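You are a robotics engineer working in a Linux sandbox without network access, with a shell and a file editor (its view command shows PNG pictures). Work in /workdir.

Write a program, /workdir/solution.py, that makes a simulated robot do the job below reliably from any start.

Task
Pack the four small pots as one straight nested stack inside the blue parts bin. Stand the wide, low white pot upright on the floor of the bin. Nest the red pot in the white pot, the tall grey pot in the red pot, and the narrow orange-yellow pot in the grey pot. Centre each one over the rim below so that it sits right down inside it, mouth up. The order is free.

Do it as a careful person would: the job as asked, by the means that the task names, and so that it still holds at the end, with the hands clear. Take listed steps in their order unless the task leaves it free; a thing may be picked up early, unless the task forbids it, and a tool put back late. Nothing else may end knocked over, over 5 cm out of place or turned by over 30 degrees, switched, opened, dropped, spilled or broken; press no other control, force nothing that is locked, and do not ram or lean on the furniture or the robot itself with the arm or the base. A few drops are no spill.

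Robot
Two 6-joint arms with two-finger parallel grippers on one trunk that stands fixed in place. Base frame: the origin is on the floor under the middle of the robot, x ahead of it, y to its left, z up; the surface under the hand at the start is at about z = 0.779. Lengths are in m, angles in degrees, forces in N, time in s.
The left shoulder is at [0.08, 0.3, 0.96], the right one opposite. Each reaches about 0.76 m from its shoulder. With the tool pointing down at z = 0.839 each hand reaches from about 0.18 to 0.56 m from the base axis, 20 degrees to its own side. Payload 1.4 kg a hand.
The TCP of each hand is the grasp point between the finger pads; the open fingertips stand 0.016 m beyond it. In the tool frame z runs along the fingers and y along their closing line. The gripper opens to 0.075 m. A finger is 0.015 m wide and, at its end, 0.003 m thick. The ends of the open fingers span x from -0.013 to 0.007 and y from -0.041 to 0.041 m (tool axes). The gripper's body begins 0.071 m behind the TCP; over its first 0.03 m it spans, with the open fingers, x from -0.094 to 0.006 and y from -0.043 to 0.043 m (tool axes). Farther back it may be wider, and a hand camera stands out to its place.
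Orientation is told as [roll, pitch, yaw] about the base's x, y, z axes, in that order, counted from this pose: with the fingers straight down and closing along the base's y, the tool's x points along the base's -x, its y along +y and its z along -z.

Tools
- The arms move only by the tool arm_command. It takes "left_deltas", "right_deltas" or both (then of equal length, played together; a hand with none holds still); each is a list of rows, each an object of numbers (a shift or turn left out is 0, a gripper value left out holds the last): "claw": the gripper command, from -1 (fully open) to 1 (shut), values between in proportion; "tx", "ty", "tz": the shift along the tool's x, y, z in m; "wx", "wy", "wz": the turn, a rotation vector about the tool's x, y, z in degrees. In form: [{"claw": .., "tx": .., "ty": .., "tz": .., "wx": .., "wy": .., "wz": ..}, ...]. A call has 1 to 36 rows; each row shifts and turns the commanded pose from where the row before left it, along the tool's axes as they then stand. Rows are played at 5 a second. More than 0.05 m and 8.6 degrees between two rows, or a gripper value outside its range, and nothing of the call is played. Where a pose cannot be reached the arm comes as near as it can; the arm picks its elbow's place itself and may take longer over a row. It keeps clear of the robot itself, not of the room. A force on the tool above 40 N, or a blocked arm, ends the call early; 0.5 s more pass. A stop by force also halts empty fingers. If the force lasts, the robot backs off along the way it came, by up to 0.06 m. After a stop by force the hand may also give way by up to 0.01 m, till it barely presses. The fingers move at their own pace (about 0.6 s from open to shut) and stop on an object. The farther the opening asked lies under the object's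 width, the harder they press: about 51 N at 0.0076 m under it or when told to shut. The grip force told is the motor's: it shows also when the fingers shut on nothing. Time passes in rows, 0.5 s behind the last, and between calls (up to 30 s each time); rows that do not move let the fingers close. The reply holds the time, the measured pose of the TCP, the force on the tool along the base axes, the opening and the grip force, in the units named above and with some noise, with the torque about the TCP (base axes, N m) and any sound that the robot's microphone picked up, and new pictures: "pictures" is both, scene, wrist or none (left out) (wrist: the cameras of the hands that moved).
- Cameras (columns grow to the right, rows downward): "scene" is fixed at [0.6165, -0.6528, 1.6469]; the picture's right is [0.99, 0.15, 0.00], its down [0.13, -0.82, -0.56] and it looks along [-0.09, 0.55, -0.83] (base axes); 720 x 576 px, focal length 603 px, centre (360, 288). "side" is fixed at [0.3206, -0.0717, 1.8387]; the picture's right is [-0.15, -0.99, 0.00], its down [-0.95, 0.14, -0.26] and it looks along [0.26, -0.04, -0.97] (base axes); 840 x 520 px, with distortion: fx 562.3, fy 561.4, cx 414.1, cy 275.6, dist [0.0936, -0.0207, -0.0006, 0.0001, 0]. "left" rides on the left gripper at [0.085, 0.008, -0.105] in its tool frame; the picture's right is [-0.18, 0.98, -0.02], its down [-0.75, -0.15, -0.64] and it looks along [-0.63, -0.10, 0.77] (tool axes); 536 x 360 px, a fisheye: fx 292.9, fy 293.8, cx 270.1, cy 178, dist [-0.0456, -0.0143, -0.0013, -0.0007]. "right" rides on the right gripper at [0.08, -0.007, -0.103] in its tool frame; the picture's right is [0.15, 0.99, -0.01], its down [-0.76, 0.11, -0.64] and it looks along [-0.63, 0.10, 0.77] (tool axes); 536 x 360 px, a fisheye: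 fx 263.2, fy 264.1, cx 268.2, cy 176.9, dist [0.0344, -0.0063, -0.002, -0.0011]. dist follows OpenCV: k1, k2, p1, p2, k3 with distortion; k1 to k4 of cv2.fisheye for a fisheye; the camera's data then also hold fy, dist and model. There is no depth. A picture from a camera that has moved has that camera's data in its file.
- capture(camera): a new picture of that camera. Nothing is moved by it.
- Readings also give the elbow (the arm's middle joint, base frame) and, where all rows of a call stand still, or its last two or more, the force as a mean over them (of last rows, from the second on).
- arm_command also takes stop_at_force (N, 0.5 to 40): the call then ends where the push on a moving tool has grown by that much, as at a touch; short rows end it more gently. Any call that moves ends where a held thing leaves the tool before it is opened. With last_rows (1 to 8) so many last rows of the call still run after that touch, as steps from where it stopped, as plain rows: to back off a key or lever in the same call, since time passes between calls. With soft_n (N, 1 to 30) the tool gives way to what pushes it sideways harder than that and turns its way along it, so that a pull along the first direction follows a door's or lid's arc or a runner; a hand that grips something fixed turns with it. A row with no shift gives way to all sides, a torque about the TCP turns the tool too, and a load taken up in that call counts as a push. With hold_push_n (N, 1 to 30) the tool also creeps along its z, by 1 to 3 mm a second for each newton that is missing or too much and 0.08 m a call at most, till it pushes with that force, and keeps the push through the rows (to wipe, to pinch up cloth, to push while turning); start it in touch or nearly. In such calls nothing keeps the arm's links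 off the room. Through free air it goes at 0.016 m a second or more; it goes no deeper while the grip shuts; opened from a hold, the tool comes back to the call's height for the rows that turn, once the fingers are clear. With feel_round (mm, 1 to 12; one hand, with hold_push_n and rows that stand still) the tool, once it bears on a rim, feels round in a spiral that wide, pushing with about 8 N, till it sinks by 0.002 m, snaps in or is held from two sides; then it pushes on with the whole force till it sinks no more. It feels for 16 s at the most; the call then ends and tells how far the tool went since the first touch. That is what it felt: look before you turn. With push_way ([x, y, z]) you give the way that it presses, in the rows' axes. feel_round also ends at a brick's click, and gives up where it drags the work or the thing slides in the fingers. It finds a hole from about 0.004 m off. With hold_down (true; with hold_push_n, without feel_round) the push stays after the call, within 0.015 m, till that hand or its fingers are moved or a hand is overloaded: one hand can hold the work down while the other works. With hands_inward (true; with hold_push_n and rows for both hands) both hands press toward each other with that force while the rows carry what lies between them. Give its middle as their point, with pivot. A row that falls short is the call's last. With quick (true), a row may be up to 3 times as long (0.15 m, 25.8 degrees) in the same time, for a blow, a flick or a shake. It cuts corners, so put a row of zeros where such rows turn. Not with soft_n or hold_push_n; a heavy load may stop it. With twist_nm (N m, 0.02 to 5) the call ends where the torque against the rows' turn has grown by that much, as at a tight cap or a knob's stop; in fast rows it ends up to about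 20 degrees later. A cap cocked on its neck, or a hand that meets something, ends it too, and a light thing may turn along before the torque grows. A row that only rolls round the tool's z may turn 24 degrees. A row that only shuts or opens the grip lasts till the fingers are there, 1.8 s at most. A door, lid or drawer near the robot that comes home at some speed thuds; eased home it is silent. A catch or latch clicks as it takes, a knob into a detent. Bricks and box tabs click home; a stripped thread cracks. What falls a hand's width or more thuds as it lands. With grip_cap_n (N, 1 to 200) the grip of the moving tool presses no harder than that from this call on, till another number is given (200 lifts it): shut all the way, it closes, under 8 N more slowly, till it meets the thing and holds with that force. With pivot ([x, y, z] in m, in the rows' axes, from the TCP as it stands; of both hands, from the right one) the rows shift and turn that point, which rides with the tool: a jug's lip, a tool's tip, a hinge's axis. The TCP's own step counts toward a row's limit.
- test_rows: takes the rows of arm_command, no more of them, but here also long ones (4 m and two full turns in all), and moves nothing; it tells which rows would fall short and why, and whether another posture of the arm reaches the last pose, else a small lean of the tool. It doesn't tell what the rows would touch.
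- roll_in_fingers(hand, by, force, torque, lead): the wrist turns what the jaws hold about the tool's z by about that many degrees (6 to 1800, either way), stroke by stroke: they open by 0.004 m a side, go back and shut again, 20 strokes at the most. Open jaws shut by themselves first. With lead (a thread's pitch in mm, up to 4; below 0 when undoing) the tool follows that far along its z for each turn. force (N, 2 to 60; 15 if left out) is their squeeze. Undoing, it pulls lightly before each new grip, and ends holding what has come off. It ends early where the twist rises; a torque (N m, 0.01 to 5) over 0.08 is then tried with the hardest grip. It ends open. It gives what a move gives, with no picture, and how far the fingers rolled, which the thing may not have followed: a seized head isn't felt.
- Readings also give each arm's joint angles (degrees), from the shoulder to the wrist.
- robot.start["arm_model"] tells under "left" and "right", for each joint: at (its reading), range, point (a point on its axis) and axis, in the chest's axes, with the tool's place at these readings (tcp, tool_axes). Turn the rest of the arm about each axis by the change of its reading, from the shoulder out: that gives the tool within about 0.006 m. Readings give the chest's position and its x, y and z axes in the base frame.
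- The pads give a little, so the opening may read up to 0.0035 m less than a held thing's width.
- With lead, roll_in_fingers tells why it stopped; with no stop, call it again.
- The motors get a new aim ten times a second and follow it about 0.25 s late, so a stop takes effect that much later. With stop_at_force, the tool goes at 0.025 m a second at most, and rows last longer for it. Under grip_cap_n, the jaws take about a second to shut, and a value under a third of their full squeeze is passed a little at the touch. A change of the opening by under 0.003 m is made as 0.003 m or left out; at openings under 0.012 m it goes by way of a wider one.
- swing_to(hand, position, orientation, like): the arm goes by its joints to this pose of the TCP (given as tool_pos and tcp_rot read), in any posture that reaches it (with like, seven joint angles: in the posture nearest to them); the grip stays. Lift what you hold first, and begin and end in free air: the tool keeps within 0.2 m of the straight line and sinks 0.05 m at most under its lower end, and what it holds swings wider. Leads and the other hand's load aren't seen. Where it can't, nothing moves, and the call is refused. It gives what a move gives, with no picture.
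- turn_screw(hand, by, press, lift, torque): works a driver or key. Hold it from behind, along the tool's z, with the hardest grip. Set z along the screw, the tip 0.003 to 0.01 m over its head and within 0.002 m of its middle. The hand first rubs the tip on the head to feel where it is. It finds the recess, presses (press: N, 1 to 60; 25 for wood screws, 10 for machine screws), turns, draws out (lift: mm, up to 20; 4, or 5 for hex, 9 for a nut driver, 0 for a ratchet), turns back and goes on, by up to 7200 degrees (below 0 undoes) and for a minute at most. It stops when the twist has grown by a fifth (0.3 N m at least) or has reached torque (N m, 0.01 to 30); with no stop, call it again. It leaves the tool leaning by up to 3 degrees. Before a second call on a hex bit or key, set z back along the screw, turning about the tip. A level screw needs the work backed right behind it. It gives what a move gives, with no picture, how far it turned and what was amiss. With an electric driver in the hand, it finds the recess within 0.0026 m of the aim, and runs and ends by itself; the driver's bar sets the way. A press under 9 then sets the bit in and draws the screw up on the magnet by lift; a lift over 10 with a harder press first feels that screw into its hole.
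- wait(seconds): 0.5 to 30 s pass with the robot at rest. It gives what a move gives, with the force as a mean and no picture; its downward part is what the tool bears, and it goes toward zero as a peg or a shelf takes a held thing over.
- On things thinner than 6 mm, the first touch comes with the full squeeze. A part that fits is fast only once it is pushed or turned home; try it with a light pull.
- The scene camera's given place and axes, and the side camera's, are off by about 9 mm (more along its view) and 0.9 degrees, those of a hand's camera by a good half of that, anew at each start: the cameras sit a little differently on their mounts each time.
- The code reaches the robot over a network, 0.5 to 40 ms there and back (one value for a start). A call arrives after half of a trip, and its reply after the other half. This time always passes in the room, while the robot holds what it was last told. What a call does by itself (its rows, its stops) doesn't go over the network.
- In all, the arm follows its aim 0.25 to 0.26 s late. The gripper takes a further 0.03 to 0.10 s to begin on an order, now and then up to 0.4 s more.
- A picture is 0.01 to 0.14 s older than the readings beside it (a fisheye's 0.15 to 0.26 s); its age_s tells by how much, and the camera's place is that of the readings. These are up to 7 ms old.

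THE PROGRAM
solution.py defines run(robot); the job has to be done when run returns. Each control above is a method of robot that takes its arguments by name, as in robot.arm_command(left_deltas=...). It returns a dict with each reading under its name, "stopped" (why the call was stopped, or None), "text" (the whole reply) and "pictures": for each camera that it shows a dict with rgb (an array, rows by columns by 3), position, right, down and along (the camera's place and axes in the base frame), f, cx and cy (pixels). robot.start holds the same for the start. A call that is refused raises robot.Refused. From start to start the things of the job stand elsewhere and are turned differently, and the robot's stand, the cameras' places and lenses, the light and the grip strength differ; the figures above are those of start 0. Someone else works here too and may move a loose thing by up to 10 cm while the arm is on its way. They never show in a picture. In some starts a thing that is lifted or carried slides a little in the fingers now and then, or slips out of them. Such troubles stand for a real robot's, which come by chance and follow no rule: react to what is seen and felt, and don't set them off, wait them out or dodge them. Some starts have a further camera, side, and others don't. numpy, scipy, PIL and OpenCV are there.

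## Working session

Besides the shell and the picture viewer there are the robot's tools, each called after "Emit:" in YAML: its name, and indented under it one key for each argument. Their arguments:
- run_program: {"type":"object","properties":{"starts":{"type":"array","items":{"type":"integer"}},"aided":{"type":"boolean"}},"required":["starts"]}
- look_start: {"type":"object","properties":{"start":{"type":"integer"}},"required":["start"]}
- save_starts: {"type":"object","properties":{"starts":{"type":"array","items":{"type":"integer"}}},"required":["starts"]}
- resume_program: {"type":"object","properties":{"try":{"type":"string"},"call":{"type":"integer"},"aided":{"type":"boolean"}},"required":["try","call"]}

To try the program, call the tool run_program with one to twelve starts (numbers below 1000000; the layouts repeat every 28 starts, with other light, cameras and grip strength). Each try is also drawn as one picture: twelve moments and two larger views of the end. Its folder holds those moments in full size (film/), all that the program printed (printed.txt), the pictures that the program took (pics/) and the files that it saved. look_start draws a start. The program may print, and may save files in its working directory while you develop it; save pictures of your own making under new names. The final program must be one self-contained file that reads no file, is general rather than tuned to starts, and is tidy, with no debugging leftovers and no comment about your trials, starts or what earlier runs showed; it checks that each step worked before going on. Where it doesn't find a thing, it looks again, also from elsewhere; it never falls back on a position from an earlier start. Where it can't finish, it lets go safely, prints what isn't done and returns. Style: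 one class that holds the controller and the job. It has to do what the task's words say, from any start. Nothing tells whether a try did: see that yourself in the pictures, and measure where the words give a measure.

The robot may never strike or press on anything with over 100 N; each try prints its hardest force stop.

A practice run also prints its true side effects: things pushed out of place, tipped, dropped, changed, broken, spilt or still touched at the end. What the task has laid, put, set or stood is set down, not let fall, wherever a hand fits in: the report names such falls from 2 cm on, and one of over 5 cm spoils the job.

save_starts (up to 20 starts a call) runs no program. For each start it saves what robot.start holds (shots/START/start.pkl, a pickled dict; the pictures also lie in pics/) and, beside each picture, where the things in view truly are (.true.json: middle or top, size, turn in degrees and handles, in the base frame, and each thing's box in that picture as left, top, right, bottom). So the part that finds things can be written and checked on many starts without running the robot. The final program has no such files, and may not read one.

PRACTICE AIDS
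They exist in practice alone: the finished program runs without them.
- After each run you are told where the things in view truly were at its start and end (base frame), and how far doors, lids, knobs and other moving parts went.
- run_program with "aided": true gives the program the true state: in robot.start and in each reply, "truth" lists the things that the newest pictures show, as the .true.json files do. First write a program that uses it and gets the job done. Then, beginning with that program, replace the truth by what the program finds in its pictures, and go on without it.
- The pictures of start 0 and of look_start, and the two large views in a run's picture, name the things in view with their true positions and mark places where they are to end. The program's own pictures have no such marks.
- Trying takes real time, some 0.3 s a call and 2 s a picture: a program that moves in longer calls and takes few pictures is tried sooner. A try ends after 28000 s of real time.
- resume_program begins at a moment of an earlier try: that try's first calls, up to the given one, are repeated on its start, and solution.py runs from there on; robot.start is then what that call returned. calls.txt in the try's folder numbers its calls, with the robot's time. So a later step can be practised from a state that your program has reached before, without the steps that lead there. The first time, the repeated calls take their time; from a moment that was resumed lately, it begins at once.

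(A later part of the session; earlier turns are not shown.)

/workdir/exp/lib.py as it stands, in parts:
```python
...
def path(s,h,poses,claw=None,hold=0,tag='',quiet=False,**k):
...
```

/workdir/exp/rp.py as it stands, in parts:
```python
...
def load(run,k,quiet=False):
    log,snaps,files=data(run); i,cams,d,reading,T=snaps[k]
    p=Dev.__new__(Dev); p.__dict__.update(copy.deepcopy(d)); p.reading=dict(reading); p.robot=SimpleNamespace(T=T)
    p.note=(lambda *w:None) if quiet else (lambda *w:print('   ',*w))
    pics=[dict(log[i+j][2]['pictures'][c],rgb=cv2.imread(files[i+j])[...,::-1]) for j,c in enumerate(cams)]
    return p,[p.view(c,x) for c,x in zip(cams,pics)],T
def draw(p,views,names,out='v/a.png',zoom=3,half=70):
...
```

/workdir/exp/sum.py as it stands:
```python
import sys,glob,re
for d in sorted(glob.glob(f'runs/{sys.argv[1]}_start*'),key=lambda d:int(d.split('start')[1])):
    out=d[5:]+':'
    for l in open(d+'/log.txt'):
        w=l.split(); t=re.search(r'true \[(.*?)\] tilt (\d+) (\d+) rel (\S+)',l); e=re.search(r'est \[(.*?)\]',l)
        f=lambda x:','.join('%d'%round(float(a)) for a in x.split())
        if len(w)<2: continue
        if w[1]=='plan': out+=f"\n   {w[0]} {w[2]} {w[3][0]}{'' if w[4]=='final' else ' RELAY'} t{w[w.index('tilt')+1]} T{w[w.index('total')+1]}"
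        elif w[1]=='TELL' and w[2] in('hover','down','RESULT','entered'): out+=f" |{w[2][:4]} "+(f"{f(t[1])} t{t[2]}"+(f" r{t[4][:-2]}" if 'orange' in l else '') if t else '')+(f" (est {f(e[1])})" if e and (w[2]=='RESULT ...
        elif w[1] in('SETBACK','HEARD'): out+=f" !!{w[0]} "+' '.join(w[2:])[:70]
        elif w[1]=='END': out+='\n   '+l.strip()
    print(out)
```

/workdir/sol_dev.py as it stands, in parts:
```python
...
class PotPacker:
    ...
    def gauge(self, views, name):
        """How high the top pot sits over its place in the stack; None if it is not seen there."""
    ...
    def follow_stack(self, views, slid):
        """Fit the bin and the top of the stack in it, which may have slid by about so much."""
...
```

```bash
cd /workdir && python3 exp/sum.py 012 | cut -c1-220
```

```text
012_start2:
   #16 white l t23 T0.4 |down 11,-9,7 t1 |RESU 11,-10,2 t0 (est 16,-14,5)
   #62 red l t30 T0.6 |hove -5,-1,61 t3 |ente -4,0,37 t3 |down 0,1,13 t3 |RESU 0,0,4 t0 (est 0,0,2)
   #116 grey l t57 T1.9 |hove 1,0,80 t0 |ente 0,-1,55 t1 |down 2,1,29 t2 |RESU 2,0,24 t2 (est 2,0,21)
   #161 orange l t48 T1.1 |hove 2,2,118 t0 r4 |ente 1,2,93 t0 r4 |down 1,1,46 t0 r4 |RESU 0,0,20 t1 r1 (est 2,0,20)
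   #205 END cpu 76 pics 114 clock 254
012_start4:
   #10 white l t43 T4.8 |down 9,-14,4 t3 |RESU 9,-15,2 t0 (est 9,-16,3)
   #53 red r t37 T1.3 |hove -2,-2,59 t1 |ente -2,-1,33 t1 |down -1,0,4 t2 |RESU 0,0,3 t0 (est 2,-2,3)
   #103 grey r t69 T4.2 |hove 1,1,77 t1 |ente 1,1,55 t1 |down 1,1,28 t1 |RESU 2,1,24 t1 (est 3,1,24)
   #153 orange l t73 T18.3 |hove 0,-1,117 t1 r17 |ente 0,-1,94 t1 r17 |down 1,0,60 t3 r-18 |RESU 1,0,41 t1 r-18 (est 0,-2,41)
   #200 orange r RELAY t48 T2.2 |down 1,1,41 t2 r-18 |RESU 1,1,41 t2 r-18 (est 9,6,38)
   #226 orange r RELAY t48 T2.3 |down 0,0,40 t1 r-2 |RESU 0,0,21 t2 r0 (est 2,0,19) |RESU 1,1,22 t2 (est 3,1,21) !!#294 not found: orange |RESU 0,0,21 t2 r0 (est 3,1,21) |RESU 1,1,22 t2 (est 1,2,21) !!#340 not found: ora
   #894 END cpu 156 pics 568 clock 884
012_start9:
   #10 white r t31 T1.9 |down 17,3,3 t3 |RESU 17,3,1 t0 (est 14,2,4)
   #54 red r t30 T0.6 !!#58 the red pot is no longer where it was |RESU 17,3,1 t0 (est 14,2,3)
   #70 red r t30 T0.7 |hove 1,3,57 t1 |ente 0,3,33 t1 |down 1,-1,6 t0 |RESU 0,0,4 t0 (est 0,0,4)
   #116 grey r t43 T1.0 |hove 3,3,78 t0 |ente 10,3,68 t4 |hove 3,4,77 t0 |ente 13,2,69 t4 |hove 5,2,79 t1 |ente 2,3,52 t1 |down -1,1,24 t1 |RESU -1,1,24 t1 (est -1,1,22)
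   #192 orange r t73 T6.4 |hove 1,2,114 t1 r-17 |ente 2,1,93 t1 r-18 |down 0,1,51 t1 r-17 |RESU 0,1,41 t1 r-17 (est 0,0,38)
   #236 orange r RELAY t30 T0.7 |down 2,0,40 t4 r1 |RESU 1,0,20 t2 r0 (est 0,1,19)
   #262 END cpu 76 pics 144 clock 304
012_start13:
   #10 white r RELAY t53 T6.7 |down -66,-164,0 t1
   #40 white r t23 T1.3 |down -1,2,4 t1 |RESU 0,2,3 t0 (est 0,1,5)
   #79 red r t37 T0.8 |hove -2,0,55 t1 |ente -2,-1,34 t1 |down 0,0,5 t1 |RESU 0,0,4 t0 (est 0,-1,4)
   #127 grey r t61 T2.4 |hove 0,1,77 t1 |ente 1,1,55 t1 |down -1,1,27 t1 |RESU -1,1,24 t1 (est 0,1,23)
   #179 orange l t69 T4.0 |hove -2,0,118 t1 r-1 |ente -1,1,94 t1 r-1 |down -1,1,48 t1 r-1 |RESU 0,0,20 t2 r0 (est 0,1,18)
   #222 END cpu 85 pics 116 clock 288
012_start14:
   #10 white l t67tip T12.8 !!#21 the fingers did not get round the white pot
   #33 white l t72tip T16.5 !!#44 the fingers did not get round the white pot
   #56 white l t72tip T17.1 !!#67 the fingers did not get round the white pot
   #76 white l t72tip T16.8 !!#87 the fingers did not get round the white pot
   #96 white l t72tip T21.7 !!#115 the left hand fell short |down -157,-129,-1 t0
   #135 white r t31 T0.8 |down -16,6,6 t1 |RESU -17,8,3 t0 (est -17,8,4)
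   #173 red r t37 T0.8 |hove 0,-2,53 t1 |ente 0,-1,33 t1 |down 0,1,4 t1 |RESU 0,0,4 t0 (est 0,0,4)
   #221 grey r t43 T1.0 |hove 0,0,77 t0 |ente 1,-1,54 t0 |down 0,-1,25 t0 |RESU 0,0,24 t0 (est 0,0,24)
   #273 orange r t65 T3.8 |hove 0,1,115 t0 r-14 |ente 0,1,94 t0 r-14 |down 1,0,46 t1 r-15 |RESU 1,0,40 t1 r-15 (est 4,0,38)
   #319 orange r RELAY t43 T1.9 |down 0,0,41 t2 r5 |RESU 1,0,21 t2 r1 (est 1,-1,19)
   #344 END cpu 150 pics 163 clock 529
012_start15:
   #10 white l t53 T44.1 |down -21,-13,5 t2 |RESU -21,-14,2 t0 (est -21,-14,3)
   #51 red l t57 T14.3 |hove -1,-1,58 t2 |ente -2,-3,35 t2 |down 0,0,5 t2 |RESU 0,0,4 t0 (est 0,6,5)
   #105 grey r RELAY t65 T10.5 !!#109 the grey pot is no longer where it was |RESU 0,0,4 t0 (est -8,4,4)
   #123 grey r RELAY t57 T9.1 |down -141,-121,-8 t1 |RESU 0,0,4 t0 (est -1,1,4)
   #158 grey l t65 T3.2 |hove 0,1,83 t1 |ente 1,-1,59 t0 |down 0,-1,24 t1 |RESU 0,-1,24 t1 (est 1,-1,26)
   #214 orange l t69 T3.5 |hove 0,-1,117 t0 r-2 |ente 1,0,95 t1 r-2 |down 1,1,45 t1 r-1 |RESU 0,0,20 t2 r-1 (est 3,-1,24)
   #256 END cpu 66 pics 139 clock 308
012_start16:
   #10 white l RELAY t48 T7.5 |down -78,202,2 t0
   #39 white r t23 T2.2 |down 4,4,10 t1 |RESU 6,3,5 t0 (est 6,3,6)
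   #83 red r t37 T0.8 |hove -1,0,62 t1 |ente 0,1,38 t1 |down 0,0,6 t1 |RESU 0,0,4 t0 (est -1,-1,4)
   #135 grey r t48 T1.2 |hove 1,0,78 t1 |ente 0,-1,53 t0 |down -1,0,28 t0 |RESU -1,-1,23 t1 (est 0,0,23)
   #192 orange l t73 T12.3 !!#200 the orange pot is no longer where it was |RESU -1,-1,23 t1 (est 0,0,23)
   #214 orange l t73 T16.4 |hove 0,-1,123 t0 r-5 |ente 0,-1,95 t0 r-5 |down -1,0,53 t1 r-5 |RESU 0,0,20 t1 r-2 (est -2,0,23)
   #258 END cpu 85 pics 136 clock 326
012_start17:
   #10 white r t37 T1.0 !!#14 the white pot is no longer where it was
   #23 white l t43 T1.3 |down 1,13,2 t1 |RESU -14,28,1 t0 (est -14,27,3)
   #73 red r t22 T0.3 |hove 0,1,56 t2 |ente 0,1,35 t2 |down 0,1,5 t1 |RESU 0,0,4 t0 (est 0,0,4)
   #121 grey r t30 T0.5 |hove -1,3,75 t1 |ente -1,3,54 t1 |down 0,1,26 t1 |RESU -1,1,24 t1 (est 0,0,23)
   #167 orange r t48 T3.5 |hove -1,4,117 t2 r-1 |ente -1,4,93 t2 r-2 |down 0,0,44 t2 r-1 |RESU 0,0,20 t1 r0 (est -1,1,19)
   #209 END cpu 109 pics 109 clock 297
012_start19:
   #10 white l t37 T2.3 |down 1,-14,2 t2 |RESU 1,-14,1 t0 (est 0,-14,3)
   #56 red r t37 T0.7 |hove -1,-2,56 t1 |ente 0,-1,33 t1 |down 1,-1,6 t1 |RESU 0,0,4 t0 (est 0,1,4)
   #102 grey r t57 T2.6 |hove -1,-1,77 t2 |ente 0,0,56 t1 |down 1,0,26 t1 |RESU 1,0,24 t1 (est 1,0,24)
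   #159 orange r t73 T5.1 |hove 0,1,118 t1 r-16 |ente -1,2,95 t0 r-17 |down 0,-1,46 t2 r-16 |RESU 0,0,40 t2 r-16 (est 7,-4,38)
   #201 orange r RELAY t37 T1.0 !!#233 the fingers missed the orange pot |RESU 0,0,20 t2 r-2 (est 2,0,13) |RESU 2,1,22 t2 (est 3,3,28) !!#280 not found: orange |RESU 0,0,20 t2 r-2 (est 3,1,16) |RESU 2,1,22 t2 (est 1,1,20
   #333 END cpu 81 pics 178 clock 391
012_start20:
   #10 white l t53 T49.1 |down -9,25,58 t4 !!#40 the white pot does not come down |down -39,47,63 t8 !!#50 the white pot does not come down |down -36,47,7 t10 !!#60 the white pot does not come down |down -46,41,8 t7 !!#7
   #77 END cpu 23 pics 26 clock 120
012_start21:
   #10 white l t43 T3.2 |down 3,-33,8 t3 |RESU 3,-34,4 t0 (est 2,-36,7)
   #55 red r t57 T2.5 |hove 0,-3,56 t1 |ente 0,-2,35 t1 |down 2,0,10 t6 |RESU 0,0,4 t0 (est 0,1,4)
   #102 grey r t69 T3.4 |hove -1,-1,79 t1 |ente 1,-1,57 t1 |down 0,0,29 t0 |RESU 0,0,24 t0 (est 0,2,22)
   #147 orange l t69 T4.6 |hove 1,0,118 t1 r-11 |ente 1,0,94 t1 r-11 |down 0,-1,46 t1 r-10 |RESU 0,0,20 t1 r1 (est 4,1,22)
   #190 END cpu 62 pics 102 clock 245
012_start22:
   #10 white l t23 T0.6 |down 8,-14,3 t1 |RESU 8,-14,2 t0 (est 8,-16,4)
   #49 red l t30 T0.5 |hove -2,1,58 t0 |ente -2,1,36 t0 |down 0,-1,9 t0 |RESU 0,0,4 t0 (est 0,2,3)
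   #98 grey l t48 T1.4 |hove 0,-2,77 t0 |ente 1,-2,55 t0 |down 0,0,28 t0 |RESU 0,0,24 t0 (est -1,3,21)
   #144 orange l t48 T1.5 |hove 0,0,115 t1 r-13 |ente 0,0,90 t1 r-13 |down 1,0,45 t0 r-12 |RESU 1,0,38 t0 r-12 (est 5,1,34)
   #183 orange l RELAY t30 T0.6 |down 0,0,41 t3 r6 |RESU 0,0,20 t2 r2 (est -1,-1,21)
   #205 END cpu 67 pics 113 clock 249
```

```bash
cd /workdir && grep -n "gauge orange" -A7 runs/012_start4/log.txt | cut -c1-260 | head -60; grep -n "gauge orange" -B12 -A7 runs/012_start19/log.txt | cut -c1-260 | head -90
```

```text
476:#199 gauge orange [  4   6   6   0  -4  -9 -10  -5   3  10  14  21  36  33  27   7   0   1   1   0  -2  -5 -10 -11 -12 -14 -14 -15 -17 -17 -18 -19 -20 -21 -22 -22 -23 -23 -24 -26 -26 -27 -28 -28 -29 -29 -30 -33 -32 -30 -33 -25 -36 -40 -36 -37 -34 -38 -41]
477-#199 fit scene orange 0.6 25 0.33
478-#199 fit side orange 0.12 39 0.74
479-#199 fit right orange 0.61 58 0.48
480-#199 fit left orange 0.44 33 0.55
481-#199   chk orange sc+ siX ri+ le+ err [ 2.5 -5.9 -1.8] tilt 1.9/1
482-#199 TELL RESULT 0.021602267437870193 orange est [-0.2 -1.7 40.9] true [ 1.  0. 41.] tilt 1 2 rel -18.0 grey [0.608, -0.059, 0.87] F [-0.8, 1.0, -2.6] w 0.0751 q [-34. -41. 130.  50.  -0.  -0.]
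483-#200 plan orange right TURN tilt 48 bare 0.0078 total 2.2
--
540:#225 gauge orange [ -6  -3  -1   0  -6 -10 -16 -18 -14 -12  -4  -2   4   8   5  -1 -11 -13 -11  -9  -8  -8 -10 -11 -11 -11 -12 -15 -18 -19 -21 -22 -22 -23 -25 -25 -26 -27 -27 -28 -29 -29 -31 -32 -32 -34 -35 -34 -32 -22 -31 -33 -34 -41 -41 -39 -36 -38 -42]
541-#225 fit scene orange 0.44 19 0.24
542-#225 fit side orange 0.13 31 0.6
543-#225 fit right orange 0.56 59 0.48
544-#225 fit left orange 0.31 37 0.61
545-#225   chk orange sc+ siX ri+ leX err [-0.5 -9.4 -3.5] tilt 2.2/2
546-#225 TELL RESULT 0.01911620076238074 orange est [ 8.7  6.2 38.4] true [ 1.  1. 41.] tilt 2 2 rel -18.0 grey [0.614, -0.055, 0.869] F [0.0, 1.2, -1.7] w 0.0751 q [-34. -41. 130.  50.  -0.  -0.]
547-#226 plan orange right TURN tilt 48 bare 0.0052 total 2.3
--
608:#254 gauge orange [ -3   6  10  11  -4  -9  -9 -10 -12 -16 -21 -18 -19 -19 -20 -19 -21 -24 -23 -24 -25 -25 -26 -26 -26 -24 -25 -26 -26 -27 -27 -27 -29 -28 -28 -30 -29 -30 -30 -29 -31 -32 -32 -33 -33 -35 -35 -37 -40 -39 -42 -43 -43 -46 -44 -42 -42 -41 -41]
609-#254 fit side orange 0.04 19 0.37
610-#254   chk orange sc. si. ri. le. err [ 3.  -6.8 -3. ] tilt 0.0/2
611-#254 TELL RESULT None orange est [ 2.2  0.3 19.2] true [ 0.  0. 21.] tilt 2 2 rel 0.0 grey [0.607, -0.054, 0.869] F [-0.7, 2.2, -2.4] w 0.0751 q [-34. -41. 130.  50.  -0.  -0.]
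612-#255 LOOK 39 ('scene', 'side', 'right', 'left') inspect step
613-#259 fit scene bin 0.98 86 0.58
614-#259 fit side bin 0.95 93 0.89
615-#259 fit right bin 0.87 115 0.55
--
664:#300 gauge orange [ -3  -3   6  10  12   0  -9  -8 -10 -12 -17 -17 -19 -19 -16 -16 -17 -22 -22 -22 -23 -23 -23 -22 -22 -24 -24 -24 -26 -25 -26 -27 -26 -29 -28 -28 -30 -27 -29 -30 -28 -31 -29 -30 -33 -31 -35 -35 -38 -41 -41 -43 -45 -44 -45 -43 -41 -42 -41]
665-#300 fit side orange 0.06 31 0.61
666-#300   chk orange sc. siX ri. le. err [ 4.7 -5.5 -2.8] tilt 0.0/2
667-#300 TELL RESULT None orange est [ 3.3  1.4 21.1] true [ 0.  0. 21.] tilt 2 2 rel 0.0 grey [0.607, -0.054, 0.869] F [-0.2, -2.6, 1.7] w 0.0751 q [-33. -40. 130.  50.   1.   0.]
668-#301 LOOK 47 ('scene', 'side', 'right', 'left') inspect step
669-#305 fit scene bin 0.98 87 0.59
670-#305 fit side bin 0.95 93 0.89
671-#305 fit right bin 0.87 115 0.56
--
720:#346 gauge orange [ -3  -3   4  10  13   2  -8  -8  -9 -10 -16 -16 -18 -19 -17 -17 -18 -21 -22 -22 -24 -23 -24 -24 -22 -24 -24 -23 -25 -25 -26 -28 -26 -28 -28 -27 -30 -27 -29 -30 -28 -30 -29 -30 -33 -32 -34 -35 -37 -40 -40 -43 -45 -44 -46 -44 -42 -42 -41]
721-#346 fit side orange 0.06 31 0.6
722-#346   chk orange sc. siX ri. le. err [ 4.4 -4.9 -3.2] tilt 0.0/2
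723-#346 TELL RESULT None orange est [ 3.5  1.5 21.1] true [ 0.  0. 21.] tilt 2 2 rel 0.0 grey [0.607, -0.054, 0.869] F [0.7, -1.8, 1.7] w 0.0751 q [-32. -40. 130.  50.   1.   1.]
724-#347 LOOK 55 ('scene', 'side', 'right', 'left') inspect step
725-#351 fit scene bin 0.72 100 0.62
726-#351 fit side bin 0.95 92 0.87
727-#351 fit right bin 0.86 114 0.55
--
775:#392 gauge orange [ -3  -3   1  10  12   8  -8  -8 -10 -12 -16 -16 -19 -19 -18 -17 -17 -20 -22 -22 -23 -23 -24 -24 -22 -24 -25 -24 -26 -26 -26 -28 -26 -28 -29 -27 -30 -28 -28 -30 -29 -31 -30 -30 -33 -32 -34 -35 -37 -40 -41 -43 -45 -45 -46 -44 -41 -41 -42]
776-#392 fit side orange 0.06 31 0.61
777-#392   chk orange sc. siX ri. le. err [ 4.6 -5.5 -3.5] tilt 0.0/2
778-#392 TELL RESULT None orange est [ 3.5  1.3 21. ] true [ 0.  0. 21.] tilt 2 2 rel 0.0 grey [0.607, -0.054, 0.869] F [-0.2, -2.1, 1.9] w 0.0751 q [-33. -40. 129.  51.   1.   0.]
779-#393 LOOK 63 ('scene', 'side', 'right', 'left') inspect step
780-#397 fit scene bin 0.98 86 0.58
781-#397 fit side bin 0.95 94 0.9
782-#397 fit right bin 0.85 114 0.56
--
830:#438 gauge orange [ -2  -3   3  11  14   6  -8  -9  -9 -11 -15 -15 -18 -19 -18 -17 -19 -22 -22 -23 -24 -24 -25 -25 -24 -24 -25 -24 -26 -26 -26 -28 -26 -28 -28 -28 -30 -29 -29 -30 -28 -30 -31 -30 -33 -33 -35 -36 -38 -41 -39 -43 -45 -45 -46 -44 -42 -42 -42]
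831-#438 fit side orange 0.06 31 0.61
832-#438   chk orange sc. siX ri. le. err [ 4.6 -5.6 -3.7] tilt 0.0/2
833-#438 TELL RESULT None orange est [ 3.5  1.2 20.9] true [ 0.  0. 21.] tilt 2 2 rel 0.0 grey [0.607, -0.054, 0.869] F [0.8, -2.1, 1.5] w 0.0751 q [-33. -40. 130.  50.   1.   0.]
834-#439 LOOK 71 ('scene', 'side', 'right', 'left') inspect step
835-#443 fit scene bin 0.98 86 0.58
459-#195 settle [-0.4  0.8 -4.2]
460-#196 LOOK 31 ('scene', 'side', 'right', 'left') inspect step
461-#200 fit scene bin 0.99 160 1.0
462-#200 fit side bin 0.88 110 0.71
463-#200 fit right bin 0.9 199 0.85
464-#200 fit left bin 0.89 100 0.84
465-#200   chk bin sc+ si+ ri+ le+ err [-1.3 -1.8  1. ] tilt 0.0/0
466-#200 fit scene grey 0.72 61 0.67
467-#200 fit side grey 0.08 23 0.29
468-#200 fit right grey 0.15 104 0.82
469-#200 fit left grey 0.24 18 0.27
470-#200   chk grey sc+ si. riX le. err [-9.8  4.1  2. ] tilt 1.7/1
471:#200 gauge orange [-19 -19 -17 -15  -9  -7  -5  -5  -1   2   5  -2  -5 -10 -17 -23 -30 -35 -37 -40 -41 -41 -43 -42 -38 -33 -32 -33 -32 -31 -32 -36 -37 -38 -38 -38 -39 -39 -39 -39 -38 -39 -39 -38 -41 -40 -42 -40 -35 -35 -35 -31 -34 -35 -35 -34 -33 -37 -36]
472-#200 fit scene orange 0.58 47 0.56
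473-#200 fit side orange -0.03 27 0.36
474-#200 fit right orange 0.61 82 0.6
475-#200 fit left orange 0.24 18 0.31
476-#200   chk orange sc+ si. ri+ le. err [-2.7 -0.2 -0.2] tilt 1.9/2
477-#200 TELL RESULT 0.01863148081113819 orange est [ 6.7 -3.6 38.1] true [ 0.  0. 40.] tilt 2 1 rel -16.0 grey [0.537, -0.097, 0.861] F [1.6, -0.2, -0.3] w 0.0155 q [-37. -41. 131.  49.   0.  -0.]
478-#201 plan orange right TURN tilt 37 bare 0.0051 total 1.0
--
522-#234 settle [ 0.  0. 50.]
523-#235 settle [2.  1.  1.3]
524-#236 LOOK 34 ('scene', 'side', 'right', 'left') inspect step
525-#240 fit scene bin 0.99 160 1.0
526-#240 fit side bin 0.88 110 0.71
527-#240 fit right bin 0.97 197 0.85
528-#240 fit left bin 0.89 100 0.84
529-#240   chk bin sc+ si+ ri+ le+ err [-1.5 -2.   0.9] tilt 0.0/0
530-#240 fit scene grey 0.31 61 0.67
531-#240 fit right grey 0.29 104 0.82
532-#240 fit left grey 0.45 19 0.3
533-#240   chk grey scX si. riX le+ err [  1.3 -28.4   3.1] tilt 1.6/2
534:#240 gauge orange [-11 -12 -13 -13 -13 -14 -13 -14 -14 -15 -20 -22 -23 -25 -28 -29 -32 -33 -32 -33 -35 -38 -39 -39 -40 -43 -43 -42 -40 -40 -41 -41 -43 -45 -43 -42 -42 -40 -42 -42 -42 -42 -41 -43 -42 -42 -43 -45 -45 -46 -45 -44 -41 -38 -35 -31 -30 -34 -37]
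535-#240   chk orange sc. si. ri. le. err [  2.8 -28.   -3.6] tilt 0.0/2
536-#240 TELL RESULT None orange est [ 1.5  0.4 13.4] true [ 0.  0. 20.] tilt 2 2 rel -2.0 grey [0.531, -0.074, 0.86] F [1.4, 0.3, 0.6] w 0.0155 q [-37. -41. 131.  49.   0.  -0.]
537-#241 LOOK 35 ('scene', 'side', 'right', 'left') inspect step
538-#245 fit scene bin 0.99 160 1.0
539-#245 fit side bin 0.88 110 0.71
540-#245 fit right bin 0.97 198 0.86
541-#245 fit left bin 0.89 100 0.83
--
575-#280 edge 4.174866999267731 0.5 0.4175809777661164 deepest 0.34649139847049404
576-#280 SETBACK not found: orange
577-#282 LOOK 42 ('scene', 'side', 'right', 'left') inspect step
578-#286 fit scene bin 0.99 160 1.0
579-#286 fit side bin 0.91 114 0.74
580-#286 fit right bin 0.94 195 0.81
581-#286 fit left bin 0.86 102 0.85
582-#286   chk bin sc+ si+ ri+ le+ err [-1.4 -2.1  0.9] tilt 0.0/0
583-#286 fit scene grey 0.83 64 0.7
584-#286 fit right grey 0.04 110 0.85
585-#286 fit left grey 0.44 39 0.59
586-#286   chk grey sc+ si. riX le+ err [ 2.9 -9.   8.6] tilt 3.0/2
587:#286 gauge orange [  4   8   8   7   7   2  -5  -8 -12 -18 -28 -28 -27 -29 -32 -33 -32 -30 -30 -32 -34 -35 -36 -36 -37 -37 -34 -33 -33 -34 -34 -34 -36 -36 -37 -37 -38 -38 -37 -37 -36 -34 -34 -35 -36 -37 -38 -42 -45 -45 -41 -39 -40 -45 -44 -44 -44 -42 -39]
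588-#286   chk orange sc. si. ri. le. err [ 5.7 -8.4  3.9] tilt 0.0/2
589-#286 TELL RESULT None orange est [ 2.8  0.6 15.5] true [ 0.  0. 20.] tilt 2 2 rel -2.0 grey [0.531, -0.074, 0.86] F [0.3, -0.8, 2.1] w 0.0749 q [-39. -40. 130.  50.   0.  -0.]
590-#287 LOOK 43 ('scene', 'side', 'right', 'left') inspect step
591-#291 fit scene bin 0.99 160 1.0
592-#291 fit side bin 0.92 114 0.74
593-#291 fit right bin 0.96 191 0.82
594-#291 fit left bin 0.85 102 0.85
--
627-#326 edge 4.211192639324625 0.5 0.41758962055094473 deepest 0.34649139847049404
628-#326 SETBACK not found: orange
629-#328 LOOK 50 ('scene', 'side', 'right', 'left') inspect step
630-#332 fit scene bin 0.99 160 1.0
631-#332 fit side bin 0.91 116 0.75
632-#332 fit right bin 0.98 202 0.87
633-#332 fit left bin 0.85 102 0.85
634-#332   chk bin sc+ si+ ri+ le+ err [-1.4 -2.6  0.7] tilt 0.0/0
635-#332 fit scene grey 0.74 60 0.67
636-#332 fit right grey 0.88 103 0.82
637-#332 fit left grey 0.55 37 0.56
638-#332   chk grey sc+ si. ri+ le+ err [-2.3 -2.1  0.9] tilt 1.7/2
639:#332 gauge orange [  8  18  29  31  22   4  -2  -4  -4 -11 -19 -27 -29 -31 -32 -32 -32 -30 -27 -24 -27 -25 -25 -25 -26 -29 -34 -35 -35 -34 -35 -34 -35 -35 -35 -36 -35 -37 -38 -37 -39 -38 -37 -37 -35 -35 -37 -41 -44 -46 -47 -48 -48 -46 -45 -42 -38 -34 -34]
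640-#332 fit scene orange 0.73 13 0.16
641-#332 fit right orange 0.86 31 0.24
642-#332   chk orange sc+ si. ri+ le. err [-2.2 -2.6  2.4] tilt 0.2/2
643-#332 TELL RESULT 0.0022417719272033176 orange est [ 0.1 -0.3 21.7] true [ 0.  0. 20.] tilt 2 2 rel -2.0 grey [0.531, -0.074, 0.86] F [1.3, -1.8, 1.2] w 0.0749 q [-39. -40. 130.  50.   0.  -0.]
644-#333 END cpu 81 pics 178 clock 391
```

```bash
cd /workdir && export OMP_NUM_THREADS=1 && sed -n 590,611p runs/012_start4/log.txt | cut -c1-200; cat > /tmp/a.py <<'E'
import sys; sys.path[:0]=['exp']
from rp import *
p,views,T=load('012_start4',38)
p.follow_stack(views,.004)
p.gauge(views,'orange')
draw(p,views,['grey','orange'],'v/a1.png',zoom=3,half=80)
draw(p,views,['grey'][:1],'v/a2.png',zoom=3,half=80)
p,views,T=load('012_start19',31)
p.follow_stack(views,.004)
p.gauge(views,'orange')
draw(p,views,['grey','orange'],'v/a2.png',zoom=3,half=80)
cv2.imwrite('v/a.png',np.vstack([cv2.imread('v/a1.png'),cv2.imread('v/a2.png')]))
E
python3 /tmp/a.py | cut -c1-200
```

```text
#246 TELL lifted orange est [ 2.9  0.4 49.6] true [ 3.  2. 51.] tilt 3 4 rel 17.0 grey [0.607, -0.055, 0.871] F [7.3, 4.4, 1.2] w 0.0647 q [26. 49. 50. 39. 10. 10.]
#246 settle [-0. -0. -0.]
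#246 settle [  1.6   1.5 -12.9]
#247 settle [ 1.9  1.4 -1.5]
#247 TELL down orange est [ 0.5 -1.1 38.3] true [ 0.  0. 40.] tilt 1 1 rel -2.0 grey [0.607, -0.054, 0.87] F [4.3, 3.0, 1.7] w 0.0647 q [22. 42. 66. 25. -8. -5.]
#248 settle [ 0.  0. 30.]
#249 settle [-1.3 -1.1 -2.8]
#250 LOOK 38 ('scene', 'side', 'right', 'left') inspect step
#254 fit scene bin 0.98 86 0.58
#254 fit side bin 0.95 93 0.89
#254 fit right bin 0.88 118 0.57
#254 fit left bin 0.89 105 0.85
#254   chk bin sc+ si+ ri+ le+ err [ 2.  -5.6 -3.2] tilt 0.0/0
#254 fit scene grey 0.72 21 0.25
#254 fit side grey 0.71 43 0.76
#254 fit right grey 0.72 95 0.79
#254 fit left grey 0.39 39 0.59
#254   chk grey sc+ si+ ri+ le+ err [ 0.8 -7.2 -1. ] tilt 2.3/2
#254 gauge orange [ -3   6  10  11  -4  -9  -9 -10 -12 -16 -21 -18 -19 -19 -20 -19 -21 -24 -23 -24 -25 -25 -26 -26 -26 -24 -25 -26 -26 -27 -27 -27 -29 -28 -28 -30 -29 -30 -30 -29 -31 -32 -32 -33 -33 -
#254 fit side orange 0.04 19 0.37
#254   chk orange sc. si. ri. le. err [ 3.  -6.8 -3. ] tilt 0.0/2
#254 TELL RESULT None orange est [ 2.2  0.3 19.2] true [ 0.  0. 21.] tilt 2 2 rel 0.0 grey [0.607, -0.054, 0.869] F [-0.7, 2.2, -2.4] w 0.0751 q [-34. -41. 130.  50.  -0.  -0.]
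    fit scene bin 0.98 86 0.58
    fit side bin 0.95 93 0.89
    fit right bin 0.88 118 0.57
    fit left bin 0.89 105 0.85
      chk bin sc+ si+ ri+ le+ err [ 2.  -5.6 -3.2] tilt 0.0/0
    fit scene grey 0.72 21 0.25
    fit side grey 0.71 43 0.76
    fit right grey 0.72 95 0.79
    fit left grey 0.39 39 0.59
      chk grey sc+ si+ ri+ le+ err [ 0.8 -7.2 -1. ] tilt 2.3/2
    gauge orange [ -3   6  10  11  -4  -9  -9 -10 -12 -16 -21 -18 -19 -19 -20 -19 -21 -24 -23 -24 -25 -25 -26 -26 -26 -24 -25 -26 -26 -27 -27 -27 -29 -28 -28 -30 -29 -30 -30 -29 -31 -32 -32 -33 -33 -3
 -44 -42 -42 -41 -41]
    fit side orange 0.04 19 0.37
      chk orange sc. si. ri. le. err [ 3.  -6.8 -3. ] tilt 0.0/2
    fit scene bin 0.99 160 1.0
    fit side bin 0.88 110 0.71
    fit right bin 0.9 199 0.85
    fit left bin 0.89 100 0.84
      chk bin sc+ si+ ri+ le+ err [-1.3 -1.8  1. ] tilt 0.0/0
    fit scene grey 0.72 61 0.67
    fit side grey 0.08 23 0.29
    fit right grey 0.15 104 0.82
    fit left grey 0.24 18 0.27
      chk grey sc+ si. riX le. err [-9.8  4.1  2. ] tilt 1.7/1
    gauge orange [-19 -19 -17 -15  -9  -7  -5  -5  -1   2   5  -2  -5 -10 -17 -23 -30 -35 -37 -40 -41 -41 -43 -42 -38 -33 -32 -33 -32 -31 -32 -36 -37 -38 -38 -38 -39 -39 -39 -39 -38 -39 -39 -38 -41 -4
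 -35 -34 -33 -37 -36]
    fit scene orange 0.58 47 0.56
    fit side orange -0.03 27 0.36
    fit right orange 0.61 82 0.6
    fit left orange 0.24 18 0.31
      chk orange sc+ si. ri+ le. err [-2.7 -0.2 -0.2] tilt 1.9/2
```

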